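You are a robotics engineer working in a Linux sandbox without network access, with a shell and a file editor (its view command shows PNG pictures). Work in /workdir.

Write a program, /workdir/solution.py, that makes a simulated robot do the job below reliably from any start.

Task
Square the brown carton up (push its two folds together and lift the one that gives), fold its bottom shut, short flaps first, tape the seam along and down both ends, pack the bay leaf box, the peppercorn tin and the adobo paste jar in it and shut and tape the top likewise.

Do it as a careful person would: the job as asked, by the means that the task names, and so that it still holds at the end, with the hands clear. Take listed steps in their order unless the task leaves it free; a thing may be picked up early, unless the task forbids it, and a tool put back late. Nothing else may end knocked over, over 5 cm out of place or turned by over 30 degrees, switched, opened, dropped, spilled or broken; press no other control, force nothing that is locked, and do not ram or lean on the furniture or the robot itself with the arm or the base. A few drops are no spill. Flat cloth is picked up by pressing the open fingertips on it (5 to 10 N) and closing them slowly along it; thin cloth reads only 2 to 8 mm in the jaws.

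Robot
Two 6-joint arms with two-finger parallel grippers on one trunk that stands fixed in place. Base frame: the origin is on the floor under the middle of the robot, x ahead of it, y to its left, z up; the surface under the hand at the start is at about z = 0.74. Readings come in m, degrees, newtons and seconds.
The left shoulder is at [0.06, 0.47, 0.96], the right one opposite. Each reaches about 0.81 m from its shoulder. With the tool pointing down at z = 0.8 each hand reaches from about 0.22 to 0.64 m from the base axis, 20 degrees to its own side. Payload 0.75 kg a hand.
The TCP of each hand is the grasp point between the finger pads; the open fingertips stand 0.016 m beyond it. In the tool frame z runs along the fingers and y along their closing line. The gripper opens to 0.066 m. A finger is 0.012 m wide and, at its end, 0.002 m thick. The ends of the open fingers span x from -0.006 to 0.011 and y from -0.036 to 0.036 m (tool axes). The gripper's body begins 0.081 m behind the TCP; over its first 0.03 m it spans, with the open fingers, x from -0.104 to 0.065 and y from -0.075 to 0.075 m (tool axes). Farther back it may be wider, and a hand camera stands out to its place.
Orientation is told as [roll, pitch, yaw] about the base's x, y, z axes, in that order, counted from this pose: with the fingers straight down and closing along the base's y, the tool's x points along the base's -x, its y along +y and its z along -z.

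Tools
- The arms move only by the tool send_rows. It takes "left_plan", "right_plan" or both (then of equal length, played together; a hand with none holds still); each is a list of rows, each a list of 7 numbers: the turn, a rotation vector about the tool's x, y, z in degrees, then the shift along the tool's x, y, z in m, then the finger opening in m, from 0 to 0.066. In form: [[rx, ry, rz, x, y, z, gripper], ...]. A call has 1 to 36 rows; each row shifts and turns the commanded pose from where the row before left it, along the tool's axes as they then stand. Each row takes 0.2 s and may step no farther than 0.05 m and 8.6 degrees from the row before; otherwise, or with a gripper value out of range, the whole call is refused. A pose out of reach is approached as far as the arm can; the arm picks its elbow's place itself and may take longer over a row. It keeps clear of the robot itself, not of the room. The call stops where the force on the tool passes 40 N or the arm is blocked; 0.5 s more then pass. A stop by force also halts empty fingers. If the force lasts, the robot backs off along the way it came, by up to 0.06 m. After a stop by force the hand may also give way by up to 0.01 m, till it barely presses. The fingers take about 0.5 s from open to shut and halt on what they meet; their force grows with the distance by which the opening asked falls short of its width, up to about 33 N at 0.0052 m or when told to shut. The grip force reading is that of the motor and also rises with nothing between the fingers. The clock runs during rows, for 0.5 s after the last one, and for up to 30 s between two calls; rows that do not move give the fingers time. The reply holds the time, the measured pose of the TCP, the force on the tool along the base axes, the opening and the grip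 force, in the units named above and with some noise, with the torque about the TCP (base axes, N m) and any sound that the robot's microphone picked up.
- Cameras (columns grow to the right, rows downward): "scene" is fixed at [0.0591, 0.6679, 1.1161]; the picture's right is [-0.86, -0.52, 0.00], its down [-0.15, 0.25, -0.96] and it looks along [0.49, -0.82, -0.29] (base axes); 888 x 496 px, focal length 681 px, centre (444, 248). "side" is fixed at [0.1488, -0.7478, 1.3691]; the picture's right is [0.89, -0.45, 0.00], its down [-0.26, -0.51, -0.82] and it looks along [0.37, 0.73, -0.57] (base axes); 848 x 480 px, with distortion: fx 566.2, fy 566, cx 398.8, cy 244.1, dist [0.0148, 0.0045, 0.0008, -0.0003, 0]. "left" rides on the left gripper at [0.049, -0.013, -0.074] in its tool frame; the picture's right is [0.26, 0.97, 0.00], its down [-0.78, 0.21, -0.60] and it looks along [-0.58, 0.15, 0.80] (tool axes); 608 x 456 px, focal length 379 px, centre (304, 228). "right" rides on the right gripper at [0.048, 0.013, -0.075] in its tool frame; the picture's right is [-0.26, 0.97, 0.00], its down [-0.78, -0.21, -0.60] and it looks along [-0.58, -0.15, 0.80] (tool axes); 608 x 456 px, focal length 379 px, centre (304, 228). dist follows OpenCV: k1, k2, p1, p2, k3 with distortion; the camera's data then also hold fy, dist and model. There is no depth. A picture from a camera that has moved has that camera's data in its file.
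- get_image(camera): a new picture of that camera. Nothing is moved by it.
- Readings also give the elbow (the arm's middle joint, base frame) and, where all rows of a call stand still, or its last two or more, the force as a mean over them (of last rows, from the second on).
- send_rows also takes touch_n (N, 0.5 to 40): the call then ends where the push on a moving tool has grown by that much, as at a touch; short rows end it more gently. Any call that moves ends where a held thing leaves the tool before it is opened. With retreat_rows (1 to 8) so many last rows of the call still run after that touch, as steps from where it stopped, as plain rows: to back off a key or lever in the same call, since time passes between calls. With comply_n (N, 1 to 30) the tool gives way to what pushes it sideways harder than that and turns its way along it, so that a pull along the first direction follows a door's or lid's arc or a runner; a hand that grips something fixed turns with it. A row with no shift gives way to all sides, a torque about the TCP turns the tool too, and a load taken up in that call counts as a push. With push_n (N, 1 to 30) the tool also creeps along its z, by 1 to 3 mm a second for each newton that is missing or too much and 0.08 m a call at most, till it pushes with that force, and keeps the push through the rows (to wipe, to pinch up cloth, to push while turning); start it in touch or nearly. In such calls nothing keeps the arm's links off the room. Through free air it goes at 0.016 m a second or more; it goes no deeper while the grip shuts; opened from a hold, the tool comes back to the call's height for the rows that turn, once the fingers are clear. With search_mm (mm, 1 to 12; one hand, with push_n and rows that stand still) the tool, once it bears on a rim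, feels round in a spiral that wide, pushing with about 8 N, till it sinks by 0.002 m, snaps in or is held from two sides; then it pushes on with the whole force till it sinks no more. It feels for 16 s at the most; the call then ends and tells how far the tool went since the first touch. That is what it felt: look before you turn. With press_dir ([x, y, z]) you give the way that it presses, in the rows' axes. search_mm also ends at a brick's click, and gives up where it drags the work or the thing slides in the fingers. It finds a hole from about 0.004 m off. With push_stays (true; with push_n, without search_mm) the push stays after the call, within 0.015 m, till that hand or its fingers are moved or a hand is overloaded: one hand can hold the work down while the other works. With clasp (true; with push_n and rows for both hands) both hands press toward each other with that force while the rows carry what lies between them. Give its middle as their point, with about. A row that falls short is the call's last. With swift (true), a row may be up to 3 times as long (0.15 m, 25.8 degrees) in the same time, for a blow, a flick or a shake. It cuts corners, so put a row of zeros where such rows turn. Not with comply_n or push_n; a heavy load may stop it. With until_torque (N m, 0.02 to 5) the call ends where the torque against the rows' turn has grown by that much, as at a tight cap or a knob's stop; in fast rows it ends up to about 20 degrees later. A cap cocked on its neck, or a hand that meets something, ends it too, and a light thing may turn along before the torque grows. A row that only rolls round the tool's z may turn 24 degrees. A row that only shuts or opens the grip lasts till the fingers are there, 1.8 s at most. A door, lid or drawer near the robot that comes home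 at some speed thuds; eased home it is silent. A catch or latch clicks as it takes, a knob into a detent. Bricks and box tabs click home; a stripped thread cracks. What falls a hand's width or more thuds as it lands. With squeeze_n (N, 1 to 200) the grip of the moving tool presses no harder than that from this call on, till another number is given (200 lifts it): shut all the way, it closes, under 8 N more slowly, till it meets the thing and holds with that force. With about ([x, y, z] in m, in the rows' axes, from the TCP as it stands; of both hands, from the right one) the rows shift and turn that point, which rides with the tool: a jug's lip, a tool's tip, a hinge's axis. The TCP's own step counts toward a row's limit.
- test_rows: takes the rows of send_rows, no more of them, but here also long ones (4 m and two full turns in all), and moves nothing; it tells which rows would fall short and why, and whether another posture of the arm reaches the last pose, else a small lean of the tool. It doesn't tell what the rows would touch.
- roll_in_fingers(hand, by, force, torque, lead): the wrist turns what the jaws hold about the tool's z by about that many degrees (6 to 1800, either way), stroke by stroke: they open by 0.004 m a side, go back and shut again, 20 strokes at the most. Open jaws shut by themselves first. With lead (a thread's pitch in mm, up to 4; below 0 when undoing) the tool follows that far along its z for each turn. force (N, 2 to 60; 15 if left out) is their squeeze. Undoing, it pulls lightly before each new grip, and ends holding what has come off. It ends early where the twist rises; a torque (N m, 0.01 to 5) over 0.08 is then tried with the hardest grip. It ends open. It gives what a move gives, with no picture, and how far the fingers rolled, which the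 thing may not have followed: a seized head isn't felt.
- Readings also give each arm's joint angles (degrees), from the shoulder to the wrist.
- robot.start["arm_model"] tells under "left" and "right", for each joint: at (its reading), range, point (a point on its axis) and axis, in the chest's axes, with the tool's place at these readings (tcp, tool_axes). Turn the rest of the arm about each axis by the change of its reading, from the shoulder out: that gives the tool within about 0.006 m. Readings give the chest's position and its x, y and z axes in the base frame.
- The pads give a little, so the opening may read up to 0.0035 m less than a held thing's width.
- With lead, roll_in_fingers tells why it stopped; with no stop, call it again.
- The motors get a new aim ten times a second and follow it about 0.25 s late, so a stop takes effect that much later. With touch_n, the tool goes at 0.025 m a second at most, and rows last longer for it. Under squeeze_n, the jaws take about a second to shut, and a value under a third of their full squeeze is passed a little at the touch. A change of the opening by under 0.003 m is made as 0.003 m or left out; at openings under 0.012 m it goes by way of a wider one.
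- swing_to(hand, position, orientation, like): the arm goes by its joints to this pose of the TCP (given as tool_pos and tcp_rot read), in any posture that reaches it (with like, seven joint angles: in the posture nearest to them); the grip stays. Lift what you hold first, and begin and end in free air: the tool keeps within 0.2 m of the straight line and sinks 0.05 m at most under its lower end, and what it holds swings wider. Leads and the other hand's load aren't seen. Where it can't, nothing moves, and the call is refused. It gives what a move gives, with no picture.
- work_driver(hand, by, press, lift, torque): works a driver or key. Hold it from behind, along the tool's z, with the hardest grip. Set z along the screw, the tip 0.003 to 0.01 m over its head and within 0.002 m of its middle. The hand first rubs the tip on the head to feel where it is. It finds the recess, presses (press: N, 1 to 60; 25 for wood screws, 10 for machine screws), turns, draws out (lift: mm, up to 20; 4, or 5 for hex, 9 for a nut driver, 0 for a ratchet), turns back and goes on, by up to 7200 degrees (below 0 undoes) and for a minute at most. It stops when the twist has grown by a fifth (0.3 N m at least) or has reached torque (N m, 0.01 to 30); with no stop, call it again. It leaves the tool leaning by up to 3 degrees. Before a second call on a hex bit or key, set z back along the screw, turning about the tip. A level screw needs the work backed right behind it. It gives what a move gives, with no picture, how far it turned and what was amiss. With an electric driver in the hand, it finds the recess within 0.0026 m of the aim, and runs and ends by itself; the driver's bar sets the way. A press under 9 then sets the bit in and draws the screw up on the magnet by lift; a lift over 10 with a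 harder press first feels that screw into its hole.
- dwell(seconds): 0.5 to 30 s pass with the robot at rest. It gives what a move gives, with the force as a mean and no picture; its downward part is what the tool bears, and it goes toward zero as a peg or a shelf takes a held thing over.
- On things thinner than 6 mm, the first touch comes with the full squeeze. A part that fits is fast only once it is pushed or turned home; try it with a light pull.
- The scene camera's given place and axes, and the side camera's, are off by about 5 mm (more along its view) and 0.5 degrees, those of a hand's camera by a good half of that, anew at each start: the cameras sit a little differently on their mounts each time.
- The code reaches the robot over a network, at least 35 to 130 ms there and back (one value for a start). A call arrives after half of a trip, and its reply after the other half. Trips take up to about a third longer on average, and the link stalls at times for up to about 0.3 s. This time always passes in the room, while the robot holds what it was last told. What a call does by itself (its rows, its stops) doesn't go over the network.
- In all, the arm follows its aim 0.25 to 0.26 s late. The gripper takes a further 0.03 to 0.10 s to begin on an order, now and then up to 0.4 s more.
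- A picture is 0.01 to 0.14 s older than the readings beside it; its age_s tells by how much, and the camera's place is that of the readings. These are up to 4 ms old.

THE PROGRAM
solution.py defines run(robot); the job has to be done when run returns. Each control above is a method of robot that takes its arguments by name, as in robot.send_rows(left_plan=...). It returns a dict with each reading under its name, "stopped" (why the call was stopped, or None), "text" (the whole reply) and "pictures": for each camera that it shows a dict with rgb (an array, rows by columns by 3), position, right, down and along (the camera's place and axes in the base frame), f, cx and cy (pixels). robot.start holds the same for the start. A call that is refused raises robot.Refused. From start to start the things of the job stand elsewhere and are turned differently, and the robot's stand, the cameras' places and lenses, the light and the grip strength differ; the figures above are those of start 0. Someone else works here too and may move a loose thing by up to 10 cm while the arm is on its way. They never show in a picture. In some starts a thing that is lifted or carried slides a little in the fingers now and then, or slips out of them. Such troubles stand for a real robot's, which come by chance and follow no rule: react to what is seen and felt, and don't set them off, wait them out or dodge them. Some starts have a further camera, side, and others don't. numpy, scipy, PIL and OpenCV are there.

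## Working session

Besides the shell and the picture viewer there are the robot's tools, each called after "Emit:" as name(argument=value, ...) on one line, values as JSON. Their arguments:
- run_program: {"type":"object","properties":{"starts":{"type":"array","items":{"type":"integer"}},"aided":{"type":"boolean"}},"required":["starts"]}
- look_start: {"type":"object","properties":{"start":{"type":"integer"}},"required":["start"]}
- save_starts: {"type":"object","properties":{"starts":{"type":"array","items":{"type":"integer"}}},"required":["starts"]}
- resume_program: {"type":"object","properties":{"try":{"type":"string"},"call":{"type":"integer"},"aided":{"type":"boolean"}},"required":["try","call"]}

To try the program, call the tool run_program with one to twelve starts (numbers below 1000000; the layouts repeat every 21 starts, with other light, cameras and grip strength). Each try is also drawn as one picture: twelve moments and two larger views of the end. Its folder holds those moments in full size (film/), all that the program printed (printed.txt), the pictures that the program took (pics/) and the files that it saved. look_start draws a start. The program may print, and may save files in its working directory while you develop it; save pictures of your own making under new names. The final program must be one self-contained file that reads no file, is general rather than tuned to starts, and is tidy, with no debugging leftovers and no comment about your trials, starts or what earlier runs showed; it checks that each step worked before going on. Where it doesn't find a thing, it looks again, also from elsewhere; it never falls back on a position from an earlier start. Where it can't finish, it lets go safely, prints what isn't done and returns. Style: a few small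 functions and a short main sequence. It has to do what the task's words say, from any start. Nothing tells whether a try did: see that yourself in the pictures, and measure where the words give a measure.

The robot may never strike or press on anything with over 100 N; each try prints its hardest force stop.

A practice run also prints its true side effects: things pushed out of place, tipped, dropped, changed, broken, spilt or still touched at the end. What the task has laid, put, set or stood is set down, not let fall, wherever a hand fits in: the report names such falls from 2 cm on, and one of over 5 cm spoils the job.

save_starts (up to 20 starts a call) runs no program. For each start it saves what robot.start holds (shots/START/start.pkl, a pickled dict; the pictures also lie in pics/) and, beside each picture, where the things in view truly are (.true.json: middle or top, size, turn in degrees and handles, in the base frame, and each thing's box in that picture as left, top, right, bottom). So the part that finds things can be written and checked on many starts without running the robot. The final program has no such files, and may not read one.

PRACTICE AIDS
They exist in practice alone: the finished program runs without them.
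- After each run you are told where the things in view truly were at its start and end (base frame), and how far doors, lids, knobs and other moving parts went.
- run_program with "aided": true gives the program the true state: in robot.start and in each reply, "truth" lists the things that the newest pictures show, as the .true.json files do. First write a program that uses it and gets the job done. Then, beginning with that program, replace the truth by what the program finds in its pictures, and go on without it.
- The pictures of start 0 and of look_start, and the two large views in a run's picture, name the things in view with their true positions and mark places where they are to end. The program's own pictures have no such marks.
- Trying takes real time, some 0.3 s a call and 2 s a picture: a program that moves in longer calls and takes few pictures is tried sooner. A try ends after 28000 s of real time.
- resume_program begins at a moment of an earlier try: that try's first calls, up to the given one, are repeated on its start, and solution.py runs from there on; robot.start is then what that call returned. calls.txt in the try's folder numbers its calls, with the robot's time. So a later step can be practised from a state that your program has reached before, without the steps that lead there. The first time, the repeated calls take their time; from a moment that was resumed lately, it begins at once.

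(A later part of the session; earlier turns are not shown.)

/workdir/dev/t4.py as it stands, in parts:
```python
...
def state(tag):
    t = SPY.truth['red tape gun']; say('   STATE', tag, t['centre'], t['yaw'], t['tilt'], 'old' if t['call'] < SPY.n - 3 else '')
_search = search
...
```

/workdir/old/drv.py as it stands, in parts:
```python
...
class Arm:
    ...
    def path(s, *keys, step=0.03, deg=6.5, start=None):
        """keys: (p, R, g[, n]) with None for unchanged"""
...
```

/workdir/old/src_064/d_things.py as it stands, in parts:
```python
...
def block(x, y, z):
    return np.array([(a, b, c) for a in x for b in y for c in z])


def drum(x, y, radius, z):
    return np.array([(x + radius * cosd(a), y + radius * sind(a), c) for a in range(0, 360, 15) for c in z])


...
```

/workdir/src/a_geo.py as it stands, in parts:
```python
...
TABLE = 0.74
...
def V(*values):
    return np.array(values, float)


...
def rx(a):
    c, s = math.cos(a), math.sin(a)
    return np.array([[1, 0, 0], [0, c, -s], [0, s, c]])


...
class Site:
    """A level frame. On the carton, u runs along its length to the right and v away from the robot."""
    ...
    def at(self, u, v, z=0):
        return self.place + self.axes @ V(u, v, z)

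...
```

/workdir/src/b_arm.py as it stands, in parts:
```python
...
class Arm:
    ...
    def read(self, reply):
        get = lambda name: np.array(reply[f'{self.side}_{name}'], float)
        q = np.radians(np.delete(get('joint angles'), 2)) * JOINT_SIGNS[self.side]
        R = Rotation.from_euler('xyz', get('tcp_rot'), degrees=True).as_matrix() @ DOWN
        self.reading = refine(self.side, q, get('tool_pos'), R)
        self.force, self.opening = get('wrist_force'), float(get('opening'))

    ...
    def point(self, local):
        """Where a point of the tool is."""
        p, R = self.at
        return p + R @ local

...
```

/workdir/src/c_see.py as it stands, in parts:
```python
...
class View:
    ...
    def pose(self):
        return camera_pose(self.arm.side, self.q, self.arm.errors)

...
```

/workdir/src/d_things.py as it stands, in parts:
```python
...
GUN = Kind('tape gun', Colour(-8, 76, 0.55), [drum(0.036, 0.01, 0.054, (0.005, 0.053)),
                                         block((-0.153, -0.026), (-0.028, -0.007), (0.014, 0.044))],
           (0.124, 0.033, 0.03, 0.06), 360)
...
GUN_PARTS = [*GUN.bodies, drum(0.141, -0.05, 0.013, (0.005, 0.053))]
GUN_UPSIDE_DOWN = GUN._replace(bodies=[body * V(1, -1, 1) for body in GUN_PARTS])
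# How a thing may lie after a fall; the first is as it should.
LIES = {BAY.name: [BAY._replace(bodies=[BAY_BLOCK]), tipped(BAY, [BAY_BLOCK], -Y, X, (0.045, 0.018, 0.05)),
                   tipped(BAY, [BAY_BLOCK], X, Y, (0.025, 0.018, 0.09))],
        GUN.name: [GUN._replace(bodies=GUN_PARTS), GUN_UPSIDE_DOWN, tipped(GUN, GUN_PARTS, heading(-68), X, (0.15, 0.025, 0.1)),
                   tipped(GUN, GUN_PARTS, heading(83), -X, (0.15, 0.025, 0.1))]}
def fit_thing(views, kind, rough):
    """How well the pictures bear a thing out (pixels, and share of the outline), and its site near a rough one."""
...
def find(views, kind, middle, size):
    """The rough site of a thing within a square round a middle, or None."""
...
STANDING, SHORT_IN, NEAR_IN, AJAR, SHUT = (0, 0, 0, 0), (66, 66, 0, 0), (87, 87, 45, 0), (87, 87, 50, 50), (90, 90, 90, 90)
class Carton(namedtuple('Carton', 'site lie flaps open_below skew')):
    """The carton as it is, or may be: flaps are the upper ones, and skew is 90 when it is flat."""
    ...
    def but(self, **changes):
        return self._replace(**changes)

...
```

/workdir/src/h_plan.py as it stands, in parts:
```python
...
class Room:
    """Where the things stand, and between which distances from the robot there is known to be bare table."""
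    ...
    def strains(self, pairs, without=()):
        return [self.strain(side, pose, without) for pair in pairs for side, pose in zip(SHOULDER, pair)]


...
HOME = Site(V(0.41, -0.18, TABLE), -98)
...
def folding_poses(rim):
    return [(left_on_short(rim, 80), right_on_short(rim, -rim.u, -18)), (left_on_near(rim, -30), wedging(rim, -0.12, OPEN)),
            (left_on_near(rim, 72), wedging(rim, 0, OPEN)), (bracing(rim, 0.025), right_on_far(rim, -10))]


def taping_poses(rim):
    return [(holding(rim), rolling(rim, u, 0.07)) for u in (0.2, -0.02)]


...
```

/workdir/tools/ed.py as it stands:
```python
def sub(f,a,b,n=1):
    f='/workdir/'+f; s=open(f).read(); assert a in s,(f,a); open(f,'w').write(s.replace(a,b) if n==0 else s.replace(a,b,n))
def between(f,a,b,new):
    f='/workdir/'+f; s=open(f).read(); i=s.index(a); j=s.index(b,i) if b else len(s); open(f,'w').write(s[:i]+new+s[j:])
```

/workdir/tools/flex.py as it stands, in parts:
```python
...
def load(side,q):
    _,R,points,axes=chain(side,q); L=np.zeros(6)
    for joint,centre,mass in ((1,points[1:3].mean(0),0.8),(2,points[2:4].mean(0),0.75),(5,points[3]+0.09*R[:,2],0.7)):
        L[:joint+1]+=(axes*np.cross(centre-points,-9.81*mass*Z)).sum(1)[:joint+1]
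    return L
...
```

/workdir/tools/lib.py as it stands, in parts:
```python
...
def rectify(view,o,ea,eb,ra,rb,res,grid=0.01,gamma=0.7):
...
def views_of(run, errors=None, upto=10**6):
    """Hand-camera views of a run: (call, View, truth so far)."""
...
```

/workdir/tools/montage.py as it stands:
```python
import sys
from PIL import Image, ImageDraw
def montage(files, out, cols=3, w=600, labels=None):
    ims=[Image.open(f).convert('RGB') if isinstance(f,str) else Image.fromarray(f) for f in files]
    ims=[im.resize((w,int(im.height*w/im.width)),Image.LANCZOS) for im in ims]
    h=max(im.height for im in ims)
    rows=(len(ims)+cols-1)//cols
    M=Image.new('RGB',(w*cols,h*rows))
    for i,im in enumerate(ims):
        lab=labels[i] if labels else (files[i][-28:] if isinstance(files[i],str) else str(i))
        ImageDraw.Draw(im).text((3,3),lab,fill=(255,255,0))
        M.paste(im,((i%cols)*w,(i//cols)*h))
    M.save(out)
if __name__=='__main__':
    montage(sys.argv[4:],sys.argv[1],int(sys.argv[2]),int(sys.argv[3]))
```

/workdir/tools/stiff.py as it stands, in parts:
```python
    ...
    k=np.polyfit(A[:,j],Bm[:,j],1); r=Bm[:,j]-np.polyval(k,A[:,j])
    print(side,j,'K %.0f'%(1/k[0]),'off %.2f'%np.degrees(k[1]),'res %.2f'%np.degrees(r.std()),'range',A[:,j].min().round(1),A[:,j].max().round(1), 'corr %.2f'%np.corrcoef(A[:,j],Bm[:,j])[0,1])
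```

```bash
cd /workdir && cat runs/076_start411/log.txt | cut -c1-200; cat runs/075_start411/log.txt | cut -c1-200 | head -40; cat > /tmp/chk.py <<'EOF'
import sys,glob
src=''.join(open(f).read() for f in sorted(glob.glob('/workdir/src/[a-z]_*.py')))
exec(src)
say=lambda *a,**k:None
room=Room(0.29,0.65)
for lie in ('inverted','upright'):
  c=Carton(HOME,lie,STANDING,True,0)
  for yaw in (-98,-92,-86,-80,-74):
    out=[]
    for x in (0.39,0.41,0.43,0.45,0.47):
        best=min((sum(room.strains(taping_poses(c.but(site=Site(V(x,y,TABLE),yaw)).rim)+folding_poses(c.but(site=Site(V(x,y,TABLE),yaw)).rim))),y) for y in np.arange(-0.26,-0.08,0.01))
        out.append('%.1f@%.2f'%best)
    print(lie,yaw,out)
EOF
python3 /tmp/chk.py
```

```text
hand [ 0.449 -0.424  1.138] [ 0.391 -0.418  1.147]
   film None ([0.426, -0.445, 1.09], 178.0, 72)
   film None ([0.436, -0.391, 1.016], 178.0, 73)
   film None ([0.436, -0.392, 1.015], 179.0, 73)
    call 314 heard: thud
   GUN [0.436, -0.392, 1.015] 179.0 73 313 315
   GUN [0.436, -0.392, 1.015] 179.0 73 313 317
   film None ([0.384, -0.441, 1.095], -69.0, 91)
    call 309 heard: thud
    call 309 stopped in row 5 (right hand): the held thing left the tool; the commanded pose is now the measured one
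TROUBLE stopped in row 5 (right hand): the held thing left the tool; the commanded pose is now the measured one
   film None ([0.288, -0.613, 0.784], -54.0, 90)
   film None ([0.288, -0.613, 0.784], -54.0, 90)
   film None ([0.288, -0.613, 0.784], -54.0, 90)
   film None ([0.288, -0.613, 0.784], -54.0, 90)
   film None ([0.288, -0.613, 0.784], -54.0, 90)
   film None ([0.288, -0.613, 0.784], -54.0, 90)
   film None ([0.288, -0.613, 0.784], -54.0, 90)
   film None ([0.288, -0.613, 0.784], -54.0, 90)
   film None ([0.288, -0.613, 0.784], -54.0, 90)
   film None ([0.288, -0.613, 0.784], -54.0, 90)
   film None ([0.288, -0.613, 0.784], -54.0, 90)
   film None ([0.288, -0.613, 0.784], -54.0, 90)
   film None ([0.288, -0.613, 0.784], -54.0, 90)
   film None ([0.288, -0.613, 0.784], -54.0, 90)
inverted -98 ['0.0@-0.19', '0.0@-0.19', '5.1@-0.19', '32.7@-0.19', '146.5@-0.18']
inverted -92 ['0.0@-0.18', '1.2@-0.18', '10.8@-0.19', '34.6@-0.19', '142.0@-0.19']
inverted -86 ['0.2@-0.17', '5.7@-0.17', '22.1@-0.18', '83.7@-0.18', '172.4@-0.17']
inverted -80 ['3.1@-0.16', '16.0@-0.16', '43.0@-0.17', '146.4@-0.16', '212.8@-0.16']
inverted -74 ['16.2@-0.14', '42.1@-0.15', '139.3@-0.15', '195.7@-0.15', '307.2@-0.15']
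upright -98 ['37.2@-0.20', '9.1@-0.19', '0.0@-0.18', '1.9@-0.17', '26.4@-0.16']
upright -92 ['37.2@-0.19', '18.6@-0.18', '1.0@-0.17', '2.0@-0.18', '18.4@-0.18']
upright -86 ['40.7@-0.18', '28.2@-0.17', '3.9@-0.16', '8.1@-0.17', '32.8@-0.17']
upright -80 ['51.9@-0.17', '43.8@-0.16', '14.6@-0.16', '21.6@-0.16', '89.6@-0.17']
upright -74 ['55.9@-0.14', '52.4@-0.14', '36.7@-0.14', '67.3@-0.15', '166.6@-0.14']
```

```bash
cd /workdir && cat src/c_see.py | sed -n 38,175p; cat tools/lib.py; ls runs/077_start427/pics | tail -12; grep -n "STATE\|saw tape\|found" runs/077_start427/log.txt | tail -22 | cut -c1-150
```

```text
def sample(image, pixels, outside=0):
    return map_coordinates(image, [pixels[..., 1], pixels[..., 0]], order=1, cval=outside)


class View:
    """A picture from a hand camera."""

    def __init__(self, arm, picture):
        self.arm = arm
        self.focal, self.centre = picture['f'], V(picture['cx'], picture['cy']) - 0.5
        place, axes = mount(arm.side)
        R = np.column_stack([picture['right'], picture['down'], picture['along']]) @ axes.T
        self.q = refine(arm.side, arm.reading, picture['position'] - R @ place, R)
        self.rgb = cv2.GaussianBlur(picture['rgb'].astype(np.float32), (0, 0), 0.7)
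        self.hidden = np.ones(self.rgb.shape[:2], np.float32)
        self.hidden[3:-3, 3:-3] = 0
        for corners in finger_points(arm.opening):
            hull = cv2.convexHull(self.pixels(corners, (place, axes)).astype(np.int32))
            cv2.fillConvexPoly(self.hidden, hull, 1)
            cv2.polylines(self.hidden, [hull], True, 1, 34)

    @property
    def pose(self):
        return camera_pose(self.arm.side, self.q, self.arm.errors)

    def pixels(self, points, pose=None):
        place, axes = pose or self.pose
        seen = (points - place) @ axes
        return seen[..., :2] / np.maximum(seen[..., 2:], 0.005) * self.focal + self.centre

    def tint(self, blur=1.0):
        """Log ratios of red to green and of green to blue: colour whatever the brightness."""
        return -np.diff(np.log(cv2.GaussianBlur(self.rgb, (0, 0), blur) + 2), axis=2)

    def commonest(self, low, high):
        """The commonest tint within a range."""
        tints = self.tint(1.5)[(self.hidden == 0) & (self.rgb.mean(2) > 45)]
        bins = [np.arange(a, b, 0.01) for a, b in zip(low, high)]
        counts = cv2.GaussianBlur(np.histogram2d(*tints.T, bins)[0], (0, 0), 1.5, borderType=cv2.BORDER_CONSTANT)
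        return V(*low) + 0.01 * (V(*np.unravel_index(counts.argmax(), counts.shape)) + 0.5)

    def likeness(self, tint, spread):
        """From 0 to 1: how near each pixel comes to a tint."""
        return np.exp(-(((self.tint() - tint) / spread) ** 2).sum(2) / 2).astype(np.float32) * (self.rgb.max(2) > 22)

    def marks(self, colour):
        """From -1 to 1: whether each pixel has a colour; 0 where it is hidden or dark."""
        low, high, least, bridge = colour
        tint = self.tint() - self.arm.grey
        hue, strength = np.degrees(np.arctan2(tint[..., 1], tint[..., 0])), np.linalg.norm(tint, axis=2)
        marks = np.where((hue > low) & (hue < high), np.clip(3 * (strength / least - 1), -1, 1), -1)
        marks = cv2.morphologyEx(marks.astype(np.float32), cv2.MORPH_CLOSE, disc(bridge))
        return marks * (1 - self.hidden) * np.clip(self.rgb.max(2) / 20 - 1, 0, 1)

    def cover(self, bodies, pose):
        """The pixels that convex bodies, each given by its corners, would cover."""
        mask = np.zeros(self.hidden.shape, np.uint8)
        for corners in bodies:
            cv2.fillConvexPoly(mask, cv2.convexHull((self.pixels(corners, pose) * 16).astype(np.int32)), 1, shift=4)
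        return mask

    def from_above(self, image, height, middle, size, cell):
        """image laid out on a level plane (rows along x, columns along y), zero where it is hidden."""
        steps = np.arange(-size, size + cell / 2, cell)
        grid = np.stack(np.broadcast_arrays(middle[0] + steps[:, None], middle[1] + steps, height), -1)
        return sample(image * (1 - self.hidden), self.pixels(grid)).astype(np.float32), grid


def best_match(plan, grid, bodies, yaws, rim):
    """Score and site at which the ground plan of convex bodies, with a rim of something else, best matches a plan view."""
    cell = grid[1, 0, 0] - grid[0, 0, 0]
    half = round((np.linalg.norm(np.vstack(bodies)[:, :2], axis=1).max() + rim) / cell)
    best = (-np.inf, None)
    for yaw in yaws:
        shape = np.zeros((2 * half + 1,) * 2, np.float32)
        for body in bodies:
            cells = Site(NONE, yaw).points(body)[:, 1::-1] / cell + half
            cv2.fillConvexPoly(shape, cv2.convexHull((cells * 16).astype(np.int32)), 1, shift=4)
        kernel = 2 * shape - cv2.dilate(shape, disc(round(rim / cell)))
        scores = cv2.filter2D(plan, -1, kernel, borderType=cv2.BORDER_CONSTANT) / np.abs(kernel).sum()
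        at = np.unravel_index(scores.argmax(), scores.shape)
        if scores[at] > best[0]:
            best = (scores[at], Site(V(*grid[at][:2], TABLE), yaw))
    return best


def find_edges(view, image, pixels, normals, reach, least):
    """Along each normal, the pixel where image drops most, and whether the drop is clear."""
    steps = np.arange(-reach, reach + 0.01, 0.25 if reach < 5 else 0.5)
    line = pixels[:, None] + normals[:, None] * steps[:, None]
    drop = sample(image, line - normals[:, None]) - sample(image, line + normals[:, None])
    drop[sample(view.hidden, line, 1) > 0] = 0
    at = drop.argmax(1)
    return line[np.arange(len(line)), at], (drop.max(1) > least) & (at > 0) & (at < len(steps) - 1)


def climb(score, x, steps):
    """Pattern search for the x with the highest score."""
    best = score(x)
    for size in (1, 0.5, 0.25, 0.12):
        for _ in range(15):
            before = x
            for step in np.diag(steps * size)[steps != 0]:
                for trial in (x + step, x - step):
                    if (value := score(trial)) > best:
                        x, best = trial, value
                        break
            if x is before:
                break
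    return x


def outline(view, bodies):
    """Points on the outline of convex bodies, as a mix of their corners; and the outward direction at each."""
    corners, mixes, normals, first = view.pixels(np.vstack(bodies)), [], [], 0
    for body in bodies:
        hull = first + cv2.convexHull(corners[first:first + len(body)].astype(np.float32), returnPoints=False).ravel()
        first += len(body)
        for a, b in zip(hull, np.roll(hull, -1)):
            side = corners[b] - corners[a]
            count = round(np.linalg.norm(side) / 5)
            for share in (np.arange(count) + 0.5) / max(count, 1):
                mixes.append(np.bincount([a, b], [1 - share, share], len(corners)))
                normals.append(unit(side[::-1] * V(1, -1)))
    mixes, normals = np.reshape(mixes, (-1, len(corners))), np.reshape(normals, (-1, 2))
    outer = sample(view.cover(bodies, view.pose), mixes @ corners + 2 * normals) == 0
    keep = outer & (sample(view.hidden, mixes @ corners, 1) == 0)
    return mixes[keep], normals[keep]


def fit_outline(views, colour, bodies, guess, doubt):
    """Numbers (x, y, yaw, ...) for which bodies() has the outline of a colour.

    Also returns the share of the outline that is seen there, and by how many pixels the colour prevails within it.
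    """
    marks, poses = [view.marks(colour) for view in views], [view.pose for view in views]
    x, doubt = V(*guess), V(*doubt)
import sys, pickle, json, glob, time
sys.path.insert(0,'/workdir/tools')
for _f in sorted(glob.glob('/workdir/src/[a-x]_*.py')): exec(compile(open(_f).read(),_f,'exec'))
np.set_printoptions(precision=4, suppress=True, linewidth=170)
from montage import montage
def layout(s):
    T={}
    for f in glob.glob(f'/workdir/shots/{s}/pics/*.true.json'):
        for t in json.load(open(f))['things']: T[t['name'].replace('brown carton ','')]=t
    i=T['inside']; B=turn(Z,i['yaw']); c=V(*i['top'][:2],TABLE)+B@V(0,0.0447,0)
    return T,c,i['yaw']
def rectify(view,o,ea,eb,ra,rb,res,grid=0.01,gamma=0.7):
    a=np.arange(ra[0],ra[1],res); b=np.arange(rb[1],rb[0],-res); A,B=np.meshgrid(a,b)
    u=view.pixels(o+A[...,None]*ea+B[...,None]*eb).astype(np.float32)
    im=cv2.remap(view.rgb,u[...,0],u[...,1],cv2.INTER_CUBIC); im=(255*(np.clip(im,0,255)/255.)**gamma).astype(np.uint8)
    if grid:
        ov=im.copy()
        for k in range(int(np.ceil(ra[0]/grid)),int(ra[1]/grid)+1):
            x=int(round((k*grid-ra[0])/res)); cv2.line(ov,(x,0),(x,len(b)),(0,255,255) if k%5==0 else (0,90,255),1)
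        for k in range(int(np.ceil(rb[0]/grid)),int(rb[1]/grid)+1):
            y=int(round((rb[1]-k*grid)/res)); cv2.line(ov,(0,y),(len(a),y),(0,255,255) if k%5==0 else (0,90,255),1)
        im=cv2.addWeighted(im,0.7,ov,0.3,0)
        for k in range(int(np.ceil(ra[0]/grid/5)),int(ra[1]/grid/5)+1): cv2.putText(im,str(int(round(k*5000*grid))),(int((k*5*grid-ra[0])/res),12),0,0.45,(255,255,0))
        for k in range(int(np.ceil(rb[0]/grid/5)),int(rb[1]/grid/5)+1): cv2.putText(im,str(int(round(k*5000*grid))),(0,int((rb[1]-k*5*grid)/res)),0,0.45,(255,255,0))
    return im
def loadpic(f):
    p=json.load(open(f.replace('.png','.json'))); p={k:np.array(v) if isinstance(v,list) else v for k,v in p.items()}; p['rgb']=cv2.imread(f)[...,::-1].copy(); return p
class FakeArm:
    def __init__(s,side,pic,errors,opening=OPEN,near=None):
        s.side=side; s.errors=errors; s.opening=opening; place,axes=mount(side)
        R=np.column_stack([pic['right'],pic['down'],pic['along']])@axes.T; U,_,W=np.linalg.svd(R); R=U@W
        s.reading=near if near is not None else inverse(side,pic['position']-R@place,R)
def views_of(run, errors=None, upto=10**6):
    """Hand-camera views of a run: (call, View, truth so far)."""
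    d=glob.glob(f'/workdir/runs/{run}')[0]; log=pickle.load(open(d+'/log.pkl','rb')); fs=[f for f in sorted(glob.glob(d+'/pics/*.png'),key=lambda f:int(f.split('/')[-1].split('_')[0])) if '/000_' not in f]
    n=sum(e['name']=='get_image' for e in log); fs=fs[len(fs)-n:]; k=0; T={}; out=[]
    if errors is None and glob.glob(d+'/ck_*.pkl'): errors={s:a['errors'] for s,a in pickle.load(open(glob.glob(d+'/ck_*.pkl')[0],'rb'))['arms'].items()}
    for e in log:
        for t in e['rep'].get('truth',[]): T[t['name'].replace('brown carton ','')]=dict(t,call=e['call'])
        if e['name']=='get_image':
            side=e['kw']['camera']; f=fs[k]; k+=1
            if side not in('left','right') or e['call']>upto: continue
            assert side in f,(f,side)
            A=Arm.__new__(Arm); A.__dict__.update(e['arms'][side]); A.errors=errors[side] if errors else A.errors
            v=View(A,loadpic(f)); v.file=f; out.append((e['call'],v,dict(T)))
    return out
307_right.json
307_right.png
309_right.json
309_right.png
311_right.json
311_right.png
313_right.json
313_right.png
315_right.json
315_right.png
319_right.json
319_right.png
109:      found tape gun 0.20
110:      saw tape gun [ 0.514 -0.633] -52.9 err [ 121 -166] 0.1  share 0.64 views 2 h 0.06 px -762
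111:      saw tape gun [ 0.492 -0.581] -28.6 err [  99 -114] 24.4  share 0.05 views 1 h 0.06 px -27558
114:      found tape gun 0.18
115:      found tape gun 0.23
116:      saw tape gun [ 0.361 -0.486] 126.3 err [-32 -19] -0.7  share 0.69 views 2 h 0.06 px 2192
117:      saw tape gun [ 0.298 -0.521] 163.0 err [-95 -54] 36.0  share 0.10 views 1 h 0.06 px -5304
120:      found tape gun 0.19
121:      found tape gun 0.21
122:      saw tape gun [ 0.513 -0.633] -53.5 err [ 120 -166] -0.5  share 0.67 views 2 h 0.06 px -326
123:      saw tape gun [ 0.515 -0.614] -55.7 err [ 122 -147] -2.7  share 0.04 views 1 h 0.06 px -23774
126:      found tape gun 0.17
127:      found tape gun 0.23
128:      saw tape gun [ 0.361 -0.485] 126.2 err [-32 -18] -0.8  share 0.76 views 2 h 0.06 px 2175
129:      saw tape gun [ 0.298 -0.519] 163.6 err [-95 -52] 36.6  share 0.17 views 1 h 0.06 px -5073
131:      found tape gun 0.20
132:      found tape gun 0.20
133:      saw tape gun [ 0.514 -0.633] -53.1 err [ 121 -166] -0.1  share 0.64 views 2 h 0.06 px -374
134:      found tape gun 0.20
135:      found tape gun 0.20
136:      saw tape gun [ 0.514 -0.634] -53.1 err [ 121 -167] -0.1  share 0.66 views 2 h 0.06 px -395
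137:      saw tape gun [ 0.511 -0.586] -26.9 err [ 118 -119] 26.1  share 0.03 views 1 h 0.06 px -22962
```

```bash
cd /workdir && sed -n 175,200p src/c_see.py; cat > /tmp/g1.py <<'EOF'
import sys; sys.path.insert(0,'/workdir/tools')
from lib import *
S=[]
for d in sorted(glob.glob('/workdir/runs/077_*')):
    vs=views_of(d.split('/')[-1])
    for (c0,v0,T0),(c1,v1,T1) in zip(vs,vs[1:]):
        g=T1.get('red tape gun'); g0=T0.get('red tape gun')
        if g and g0 and v0.arm.side==v1.arm.side=='right' and c1-c0<=3 and g['call']==c1 and g0['call']==c0 and c0>100 and g['centre'][2]<0.84 and v1.arm.opening>0.06 and v0.arm.opening>0.06 and min(v0.pose[0][2],v1.pose[0][2])>1.05:
            S.append((d[-3:],c0,v0,v1,g))
keep=[];last=None
for s in S:
    k=(s[0],round(s[4]['tilt']/20),round(s[4]['yaw']/8))
    if sum(k==o for o in keep)<2: keep.append(k); last=(last or [])+[s]
print(len(S),len(last))
for s in last: print(s[0],s[1],s[4]['centre'],s[4]['yaw'],s[4]['tilt'],end=' ;; ')
pickle.dump([(s[0],s[1],s[4]) for s in last],open('/tmp/gunsets.pkl','wb'))
ims=[]
seen=set()
for s in last:
    k=(s[0],round(s[4]['tilt']/20))
    if s[4]['tilt']>20 and k not in seen and len(ims)<12:
        seen.add(k); im=s[2].rgb.astype(np.uint8)[...,::-1].copy(); cv2.putText(im,f"{s[0]} {s[1]} z{s[4]['centre'][2]} y{s[4]['yaw']} t{s[4]['tilt']}",(5,25),0,0.8,(0,255,255),2); ims.append(cv2.resize(im,(400,300)))
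while len(ims)%4: ims.append(ims[0]*0)
cv2.imwrite('/workdir/view/g.png',np.vstack([np.hstack(ims[i:i+4]) for i in range(0,len(ims),4)]))
EOF
python3 /tmp/g1.py
```

```text
    x, doubt = V(*guess), V(*doubt)

    def overlap(x):
        parts = bodies(x)
        return sum(cv2.sumElems(cv2.copyTo(image, view.cover(parts, pose)))[0]
                   for view, pose, image in zip(views, poses, marks))

    def misses(x):
        corners = np.vstack(bodies(x))
        return np.concatenate([((mixes @ view.pixels(corners, pose) - found) * normals).sum(1)
                               for view, pose, (mixes, found, normals) in zip(views, poses, edges)])

    x = climb(overlap, x, doubt / 2 * ((np.arange(len(x)) < 3) | (doubt > 10)))
    for reach in (14, 8, 4, 3):
        edges, count = [], 0
        for view, image in zip(views, marks):
            mixes, normals = outline(view, bodies(x))
            found, clear = find_edges(view, image, mixes @ view.pixels(np.vstack(bodies(x))), normals, reach, 0.4)
            edges.append((mixes[clear], found[clear], normals[clear]))
            count += len(mixes)
        scaled = least_squares(lambda y: np.r_[misses(guess + y * doubt), 3 * y], (x - guess) / (doubt + 1e-9),
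                               loss='soft_l1' if reach > 5 else 'cauchy', f_scale=1.5, xtol=1e-3, ftol=1e-4).x
        x = guess + scaled * doubt
    return x, (np.abs(misses(x)) < 2.5).sum() / max(count, 20), overlap(x)


295 59
423 104 [0.418, -0.648, 0.769] -10.0 0 ;; 423 133 [0.364, -0.635, 0.769] 44.0 0 ;; 423 135 [0.364, -0.635, 0.769] 44.0 0 ;; 423 167 [0.415, -0.669, 0.769] -10.0 0 ;; 423 193 [0.426, -0.384, 0.827] 77.0 90 ;; 423 195 [0.426, -0.384, 0.827] 77.0 90 ;; 423 222 [0.311, -0.365, 0.798] 32.0 156 ;; 423 224 [0.311, -0.365, 0.798] 32.0 156 ;; 424 133 [0.532, -0.652, 0.769] 0.0 0 ;; 424 157 [0.414, -0.477, 0.768] 119.0 174 ;; 424 159 [0.413, -0.478, 0.767] 119.0 174 ;; 424 178 [0.434, -0.622, 0.769] 1.0 0 ;; 424 229 [0.411, -0.55, 0.769] 77.0 0 ;; 424 231 [0.411, -0.55, 0.769] 77.0 0 ;; 424 257 [0.411, -0.682, 0.788] 23.0 90 ;; 424 259 [0.411, -0.682, 0.788] 23.0 90 ;; 425 135 [0.491, -0.705, 0.769] -20.0 0 ;; 425 161 [0.292, -0.634, 0.767] 113.0 176 ;; 425 163 [0.292, -0.634, 0.767] 113.0 176 ;; 426 118 [0.423, -0.652, 0.769] 1.0 0 ;; 426 147 [0.469, -0.523, 0.769] 75.0 0 ;; 426 149 [0.469, -0.523, 0.769] 75.0 0 ;; 426 181 [0.427, -0.654, 0.769] 0.0 0 ;; 426 268 [0.391, -0.493, 0.767] 111.0 176 ;; 426 270 [0.391, -0.494, 0.767] 111.0 176 ;; 427 116 [0.443, -0.616, 0.769] 25.0 0 ;; 427 140 [0.393, -0.467, 0.767] 127.0 176 ;; 427 142 [0.393, -0.467, 0.767] 127.0 176 ;; 428 153 [0.456, -0.654, 0.769] -1.0 0 ;; 428 179 [0.305, -0.625, 0.767] 118.0 176 ;; 428 181 [0.302, -0.626, 0.767] 118.0 175 ;; 428 205 [0.294, -0.634, 0.768] 116.0 174 ;; 428 207 [0.295, -0.634, 0.767] 116.0 175 ;; 429 146 [0.456, -0.655, 0.769] 5.0 0 ;; 429 170 [0.415, -0.646, 0.769] 61.0 0 ;; 429 172 [0.415, -0.646, 0.769] 61.0 0 ;; 429 206 [0.454, -0.655, 0.769] 5.0 0 ;; 429 232 [0.341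, -0.669, 0.789] 93.0 90 ;; 429 234 [0.341, -0.669, 0.789] 93.0 90 ;; 429 252 [0.47, -0.67, 0.769] 70.0 0 ;; 429 254 [0.47, -0.67, 0.769] 70.0 0 ;; 429 312 [0.385, -0.486, 0.767] 104.0 176 ;; 429 314 [0.384, -0.486, 0.767] 104.0 176 ;; 429 366 [0.356, -0.502, 0.767] 100.0 175 ;; 429 368 [0.356, -0.503, 0.767] 100.0 175 ;; 430 138 [0.458, -0.654, 0.769] -7.0 0 ;; 430 164 [0.368, -0.603, 0.767] 125.0 176 ;; 430 166 [0.367, -0.604, 0.767] 125.0 176 ;; 430 198 [0.359, -0.616, 0.767] 123.0 176 ;; 430 200 [0.358, -0.617, 0.767] 123.0 176 ;; 431 142 [0.524, -0.656, 0.769] 17.0 0 ;; 432 145 [0.43, -0.669, 0.769] -4.0 0 ;; 432 174 [0.432, -0.656, 0.769] 62.0 0 ;; 432 176 [0.432, -0.656, 0.769] 62.0 0 ;; 432 208 [0.427, -0.669, 0.769] -5.0 0 ;; 432 233 [0.321, -0.578, 0.767] 112.0 175 ;; 432 235 [0.321, -0.578, 0.767] 112.0 176 ;; 432 269 [0.434, -0.626, 0.769] 0.0 0 ;; 432 296 [0.426, -0.668, 0.769] -5.0 0 ;; 
```

View /workdir/view/g.png

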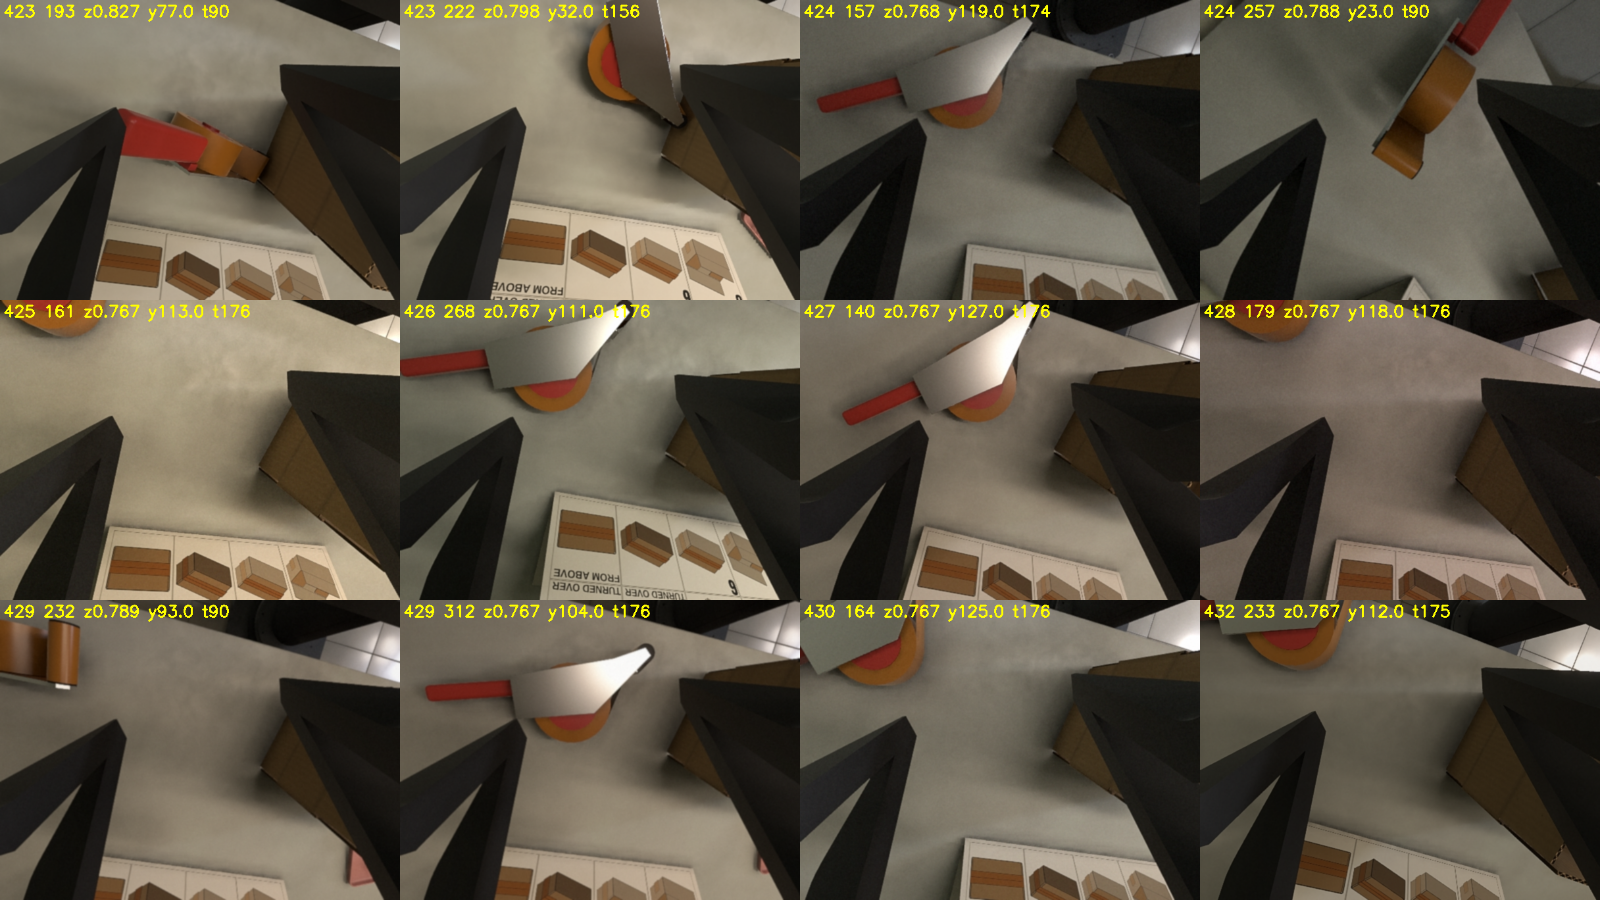

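```bash
cd /workdir && cat > /tmp/g2.py <<'EOF'
import sys; sys.path.insert(0,'/workdir/tools')
from lib import *
ims=[]
for run,call,h in (('077_start429',312,0.056),('077_start429',312,0.0),('077_start426',181,0.0),('077_start426',181,0.053)):
    c,v,T=[x for x in views_of(run,upto=call) if x[0]==call][0]; g=T['red tape gun']; s=Site(V(*g['centre'][:2],TABLE),g['yaw'])
    ims.append(rectify(v,s.at(0,0,h),s.u,s.v,(-0.17,0.17),(-0.1,0.1),0.0005)[...,::-1])
cv2.imwrite('/workdir/view/g.png',np.vstack([np.hstack(ims[:2]),np.hstack(ims[2:])]))
EOF
python3 /tmp/g2.py
```

```text
(no output)
```

View /workdir/view/g.png

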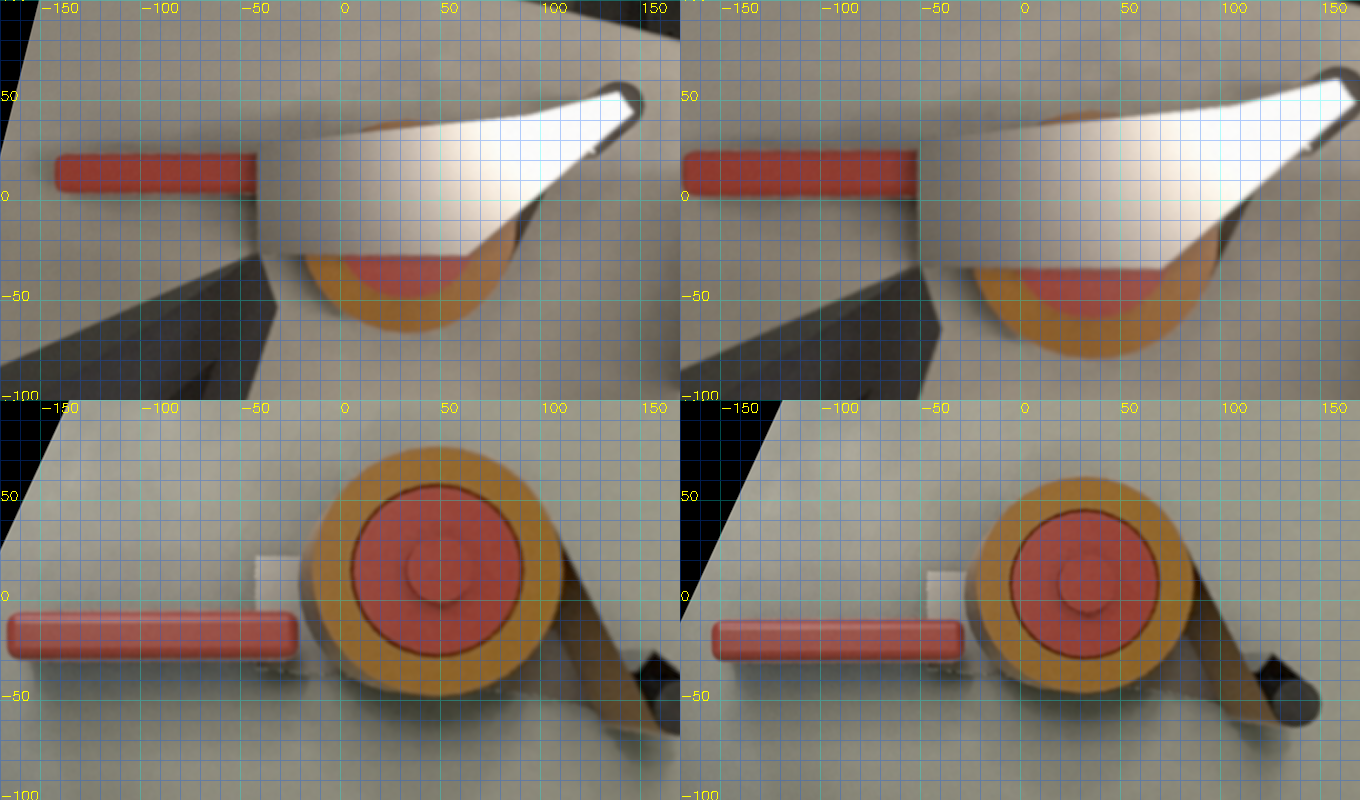

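```bash
cd /workdir && cat tools/jumps.py | head -30; for d in runs/07[0247]_*; do grep -E "lifted t.*\| |nose down|wall 0|\] up t|\] top t|rolled|\] off t" $d/log.txt | grep -v old | sed -e 's/ t=.*in hand//; s/slack.*\(True\|False\)//' | awk -v d=${d#runs/} '{split($NF,a,"/"); if (a[3]>20 && (a[3]>47 || a[1]<-56 || a[1]>-33 || a[3]<30)) {print d, $0}}' | head -3; done; sed -n '/STATE lie 0 .0.445, -0.801/,$p' runs/077_start424/log.txt | cut -c1-200 | sed -e 's/l:e.*r:e/r:e/; s/ w [0-9.]* b .* | / | /' | grep -v "found\|saw" | head -20
```

```text
# jumps.py RUN... : things that changed place while no hand held them
import sys, glob, pickle, numpy as np, os
for run in sys.argv[1:]:
  for d in sorted(glob.glob(f'/workdir/runs/{run}_start*')):
    if not os.path.exists(d + '/log.pkl'): continue
    L = pickle.load(open(d + '/log.pkl', 'rb')); last = {}; prev = None
    for e in L:
        r = e['rep']
        if 'left_tool_pos' in r: cur = r
        for t in r.get('truth', []):
            n = t['name']
            if n not in ('bay leaf box', 'peppercorn tin', 'adobo paste jar', 'red tape gun', 'pink tray', 'leaflet', 'brown carton'): continue
            c = np.array(t['centre'])
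            if n in last:
                c0, t0, call0, r0 = last[n]
                dist = lambda rr, cc: min(np.linalg.norm(np.array(rr[h + '_tool_pos']) - cc) for h in ('left', 'right'))
                opened = all(rr[h + '_opening'] > 0.06 or np.linalg.norm(np.array(rr[h + '_tool_pos']) - c0) > 0.3 for rr in (r0, cur) for h in ('left', 'right'))
                if np.linalg.norm(c - c0) > 0.015 and abs(c[2] - c0[2]) < 0.004 and opened and e['call'] - call0 < 400 and (n != 'brown carton' or abs(t['yaw'] - t0['yaw']) < 3 and dist(cur, c) > 0.2):
                    print(d[-12:], n[:8], call0, e['call'], e['name'][:4], 't%.0f' % cur['t'], (c0 * 1000).astype(int), ((c - c0) * 1000).round().astype(int)[:2], 'yaw %.0f' % (t['yaw'] - t0['yaw']), 'dist %.0f -> %.0f' % (1000 * dist(r0, c0), 1000 * dist(cur, c0)))
            last[n] = (c, t, e['call'], cur)
070_start352 [199] lifted 29/-0/21 
070_start358 [138] lifted -20/-8/24 
072_start381 [461] lifted -31/18/37 
072_start381 [753] lifted -16/-5/25 
072_start386 [279] wall 0.112 [ 0.103 -0.002 -0.031] -41/24/29 
072_start386 [280] up -40/24/29 
072_start386 [331] wall 0.112 [ 0.107 -0.002 -0.032] -42/23/29 
072_start390 [577] lifted 24/-1/45 
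072_start393 [585] lifted -17/-1/22 
072_start394 [308] lifted -32/17/36 
072_start394 [655] lifted -30/17/36 
072_start394 [725] lifted -31/16/37 
072_start395 [356] off -45/14/51 
074_start412 [66] lifted -27/23/56 
074_start412 [747] nose down -39/10/49 
074_start412 [753] wall 0.122  -41/16/49 
074_start415 [314] lifted -29/15/39 
074_start415 [649] nose down -48/21/28 
074_start415 [653] wall 0.122  -47/23/29 
074_start416 [720] up -32/21/41 
074_start421 [382] lifted -21/-9/25 
074_start421 [630] lifted -32/8/36 
074_start422 [778] wall 0.122  -40/20/48 
074_start422 [779] up -40/21/48 
074_start422 [782] top -41/18/48 
   STATE lie 0 [0.445, -0.801, 0.769] 1.0 0 
      miss [1. 0. 0.]
[290] shut t=499 r:e-1/-1/-2 F-3/5/3 o22 | 445/-801/769 1/0 in hand -52/19/-2 
[291] pivoted t=502 r:e-2/-1/-1 F-12/11/-6 o22 | 492/-800/863 0/42 in hand -47/20/37 
[294] lifted t=505 r:e-1/-1/2 F2/-3/-10 o22 | 494/-800/926 0/41 in hand -48/21/36 
[300] laid t=514 r:e-0/-0/-0 F-1/1/10 o22 | 531/-653/769 0/0 in hand -53/19/0 
   STATE parked [0.531, -0.653, 0.769] 0.0 0 
CHECKPOINT home1 302 t=517
      miss [-2. -2. -2.]
[316] shut t=535 r:e-1/0/-2 F1/-1/5 o22 | 531/-652/769 0/0 in hand -51/20/-2 
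[317] pivoted t=538 r:e-1/1/-1 F-14/6/-6 o22 | 580/-651/865 -1/40 in hand -47/20/35 
[320] lifted t=541 r:e-1/0/1 F2/-1/-10 o22 | 582/-651/928 -1/40 in hand -48/21/35 
   DROP lean 7 rim [ 0.411 -0.147  0.917] -100 front 0.29 back 0.68
    MOVED brown carton [0.335, -0.131, 0.866] [0.339, -0.078, 0.866] -99.0 -106.0 90 calls 322 323
    call 323 heard: thud, thud
   STATE fell [0.393, -0.351, 1.037] -180.0 82 old
CHECKPOINT drop2 326 t=555
TROUBLE the left hand cannot reach [0.21  0.278 1.347] @ ['withdraw', 'move', 'steps', 'solve']
```

```bash
cd /workdir && grep -h "thud" runs/07[0234]_*/log.txt | wc -l; for d in runs/074_*; do grep -A1 "thud" $d/log.txt | cut -c1-100 | tr '\n' ' ' | cut -c1-400; echo; done | grep .; python3 - <<'EOF'
import sys; sys.path.insert(0,'tools')
from ed import *
sub('src/d_things.py', '''GUN_UPSIDE_DOWN = GUN._replace(bodies=[body * V(1, -1, 1) for body in GUN_PARTS])''',
'''GUN_UPSIDE_DOWN = GUN._replace(bodies=[np.array([point for point in drum(0.036, -0.01, 0.054, (0.005, 0.053)) if point[1] < -0.023]),
                                       block((-0.153, -0.044), (0.007, 0.028), (0.014, 0.044))])   # its plate hides the rest''')
EOF
cat > /tmp/g3.py <<'EOF'
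import sys; sys.path.insert(0,'/workdir/tools')
from lib import *
say=told=lambda *a,**k:None
sets=pickle.load(open('/tmp/gunsets.pkl','rb')); cache={}
lies=LIES[GUN.name]
for st,c0,g in sets:
    if st not in cache: cache={st:views_of('077_start'+st)}
    vs=cache[st]; i=[x[0] for x in vs].index(c0); views=[vs[i][1],vs[i+1][1]]
    p,A=views[1].pose; d=A@rx(math.radians(8))[:,2]; spot=p+d*(0.77-p[2])/d[2]
    out=[]
    for k,lie in enumerate(lies):
        rough=find(views,lie,spot,0.284)
        if rough:
            px,share,site=fit_thing(views,lie,rough); out.append((px,share,k,site))
    off=np.linalg.norm((spot-g['centre'])[:2])
    if not out: print(st,c0,g['tilt'],'off %.2f'%off,'none'); continue
    px,share,k,site=max(out,key=lambda o:o[0])
    print(st,c0,'t%d'%g['tilt'],'off %.2f'%off,'->',k,'%.2f'%share,((site.place-g['centre'])[:2]*1000).round().astype(int),'%.0f'%((site.yaw-g['yaw']+180)%360-180),' '.join('%d:%.1f'%(o[2],o[0]/1000) for o in out))
EOF
python3 /tmp/g3.py
```

```text
14
    call 308 heard: thud     call 308 stopped in row 5 (right hand): the held thing left the tool; the commanded pose is now  --     call 309 heard: thud, thud       found tape gun 0.16 
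    call 640 heard: rip, thud     call 641 stopped in row 1 (right hand): the force on the tool passed its limit at 42 N (the read --     call 714 heard: thud       slot 38 
    call 193 heard: thud, thud, thud     call 193 stopped in row 5 (right hand): the held thing left the tool; the commanded pose is now  
    call 277 heard: thud, thud, thud       found tape gun 0.15 Traceback (most recent call last):
  File "/tmp/g3.py", line 14, in <module>
    px,share,site=fit_thing(views,lie,rough); out.append((px,share,k,site))
                  ~~~~~~~~~^^^^^^^^^^^^^^^^^
  File "/workdir/src/d_things.py", line 50, in fit_thing
    told(kind, site(x), f'share {share:.2f} views {len(views)} h {kind.hull[3]} px {pixels:.0f}')
    ^^^^
NameError: name 'told' is not defined
```

```bash
cd /workdir && echo "say=told=show=lambda *a,**k:None; FITS=[]" >> tools/lib.py && python3 /tmp/g3.py | awk '{printf "%s%s", $0, (NR%2?"  ||  ":"\n")}'
```

```text
423 104 t0 off 0.01 -> 0 0.70 [ 6 -2] -0 0:21.9 1:6.9 2:9.5 3:12.1  ||  423 133 t0 off 0.05 -> 0 0.70 [ 5 -2] -1 0:21.4 1:1.9 2:12.5 3:14.4
423 135 t0 off 0.01 -> 0 0.73 [ 5 -2] -1 0:22.8 1:7.3 2:13.7 3:14.4  ||  423 167 t0 off 0.01 -> 0 0.74 [ 5 -2] -1 0:23.0 1:7.4 2:10.1 3:12.8
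423 193 t90 off 0.03 -> 2 0.23 [12 19] 22 0:7.5 1:1.5 2:13.5 3:13.0  ||  423 195 t90 off 0.03 -> 3 0.19 [ 7 70] -157 0:3.2 1:7.0 2:7.5 3:8.8
423 222 t156 off 0.13 -> 1 0.47 [8 0] -2 1:5.2  ||  423 224 t156 off 0.12 -> 1 0.47 [  8 -12] 9 1:4.1 2:0.9 3:0.7
424 133 t0 off 0.01 -> 0 0.74 [-1 -4] -0 0:23.6 1:4.3 2:15.6 3:14.3  ||  424 157 t174 off 0.10 -> 1 0.61 [-3 -4] 2 1:7.6 2:3.8 3:3.9
424 159 t174 off 0.13 -> 1 0.62 [-3 -2] 0 1:5.4 2:-2.4 3:-1.8  ||  424 178 t0 off 0.00 -> 0 0.75 [-2 -3] -0 0:22.6 1:7.5 2:9.5 3:12.3
424 229 t0 off 0.18 -> 0 0.59 [ 1 -4] 0 0:15.4 1:1.5 2:8.9 3:8.3  ||  424 231 t0 off 0.01 -> 0 0.49 [-1 -1] 1 0:13.8 1:0.2 2:11.5 3:9.9
424 257 t90 off 0.10 -> 2 0.54 [35 12] 0 0:8.1 1:-1.0 2:20.9 3:17.4  ||  424 259 t90 off 0.03 -> 2 0.62 [33 12] -0 0:9.1 1:7.6 2:22.6 3:18.7
425 135 t0 off 0.00 -> 0 0.73 [-2  1] -1 0:23.2 1:7.6 2:15.8 3:15.1  ||  425 161 t176 off 0.27 -> 0 0.70 [-25  70] 169 0:7.6 1:0.0 2:5.6 3:5.5
425 163 t176 off 0.07 -> 1 0.54 [-3 -1] 2 1:6.1 3:-6.5  ||  426 118 t0 off 0.01 -> 0 0.73 [-3 -2] -1 0:23.0 1:7.1 2:9.6 3:12.3
426 147 t0 off 0.17 -> 0 0.52 [-2 -1] 0 0:4.7 1:-0.4 3:2.0  ||  426 149 t0 off 0.01 -> 0 0.57 [-3 -1] 1 0:11.2 1:5.8 2:8.0 3:8.3
426 181 t0 off 0.00 -> 0 0.75 [-3 -2] -0 0:23.0 1:7.5 2:9.5 3:12.3  ||  426 268 t176 off 0.12 -> 1 0.43 [-3 -3] 0 0:-1.8 1:8.7 2:-6.8 3:-5.3
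426 270 t176 off 0.12 -> 1 0.64 [-7 -4] 0 1:5.8 2:-4.9 3:-4.5  ||  427 116 t0 off 0.01 -> 0 0.74 [-2 -1] -1 0:23.1 1:3.9 2:10.0 3:12.3
427 140 t176 off 0.08 -> 1 0.61 [-4 -2] 1 0:0.8 1:6.6  ||  427 142 t176 off 0.08 -> 1 0.58 [-4 -1] 0 0:2.1 1:5.7
428 153 t0 off 0.00 -> 0 0.75 [-1  0] -1 0:22.8 1:7.2 2:9.7 3:12.1  ||  428 179 t176 off 0.26 -> 0 0.73 [-30  69] 163 0:8.3 1:0.8 2:7.6 3:4.8
428 181 t175 off 0.07 -> 1 0.64 [-4 -1] 1 1:7.0 3:-3.8  ||  428 205 t174 off 0.15 -> 1 0.58 [0 4] 2 1:1.9 3:-4.2
428 207 t175 off 0.12 -> 1 0.81 [-4  0] 1 1:3.9 2:-4.3 3:-3.3  ||  429 146 t0 off 0.00 -> 0 0.74 [5 0] -0 0:22.9 1:7.4 2:9.7 3:12.3
429 170 t0 off 0.26 -> 2 0.59 [-4 58] 23 0:2.7 1:3.5 2:7.2 3:6.0  ||  429 172 t0 off 0.06 -> 0 0.60 [ 6 -1] 2 0:13.1 1:3.0 2:8.4 3:9.3
429 206 t0 off 0.00 -> 0 0.72 [6 0] -0 0:23.0 1:7.4 2:9.9 3:12.5  ||  429 232 t90 off 0.27 -> 2 0.63 [ 3 37] 1 1:0.5 2:4.4 3:1.4
429 234 t90 off 0.04 -> 2 0.58 [ 2 39] 1 0:1.6 1:2.5 2:10.7 3:8.7  ||  429 252 t0 off 0.13 -> 0 0.57 [5 2] 1 0:18.3 1:10.4 2:16.4 3:16.1
429 254 t0 off 0.01 -> 0 0.60 [5 1] 1 0:20.2 1:9.3 2:14.4 3:16.0  ||  429 312 t176 off 0.08 -> 1 0.63 [ 3 -1] 2 0:1.6 1:7.5 2:2.1 3:2.8
429 314 t176 off 0.08 -> 1 0.63 [ 3 -2] 2 1:5.8 3:-5.2  ||  429 366 t175 off 0.37 -> 1 0.13 [387  19] -165 1:-4.3
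429 368 t175 off 0.26 -> 1 0.28 [365  30] 166 1:-3.9  ||  430 138 t0 off 0.01 -> 0 0.70 [5 3] 0 0:22.8 1:3.8 2:9.7 3:12.4
430 164 t176 off 0.22 -> 1 0.52 [4 1] 2 1:9.1 2:-5.2 3:-4.6  ||  430 166 t176 off 0.22 -> 1 0.59 [4 1] 2 1:7.3 2:0.1 3:-0.6
430 198 t176 off 0.24 -> 1 0.62 [3 1] 2 1:9.8 2:-4.3 3:-4.1  ||  430 200 t176 off 0.23 -> 1 0.56 [4 2] 2 1:6.7 2:-3.3 3:-0.7
431 142 t0 off 0.01 -> 0 0.89 [-9 -1] -1 0:24.3 1:8.0 2:12.2 3:12.7  ||  432 145 t0 off 0.01 -> 0 0.79 [0 0] -1 0:24.4 1:4.8 2:10.6 3:13.0
432 174 t0 off 0.08 -> 0 0.74 [0 1] 0 0:22.4 1:8.2 2:8.6 3:11.0  ||  432 176 t0 off 0.00 -> 0 0.64 [0 1] 0 0:21.0 1:8.3 2:12.8 3:12.9
432 208 t0 off 0.01 -> 0 0.78 [1 1] -1 0:24.8 1:4.7 2:10.8 3:13.4  ||  432 233 t175 off 0.22 -> 1 0.59 [-4  0] 1 1:10.4 2:-3.8 3:-4.3
432 235 t176 off 0.21 -> 1 0.57 [-3  0] 1 1:7.6 2:0.1 3:-0.7  ||  432 269 t0 off 0.01 -> 0 0.74 [1 1] -1 0:23.7 1:7.6 2:10.3 3:12.8
432 296 t0 off 0.01 -> 0 0.78 [1 0] -0 0:24.7 1:7.8 2:10.7 3:13.2  ||  
```

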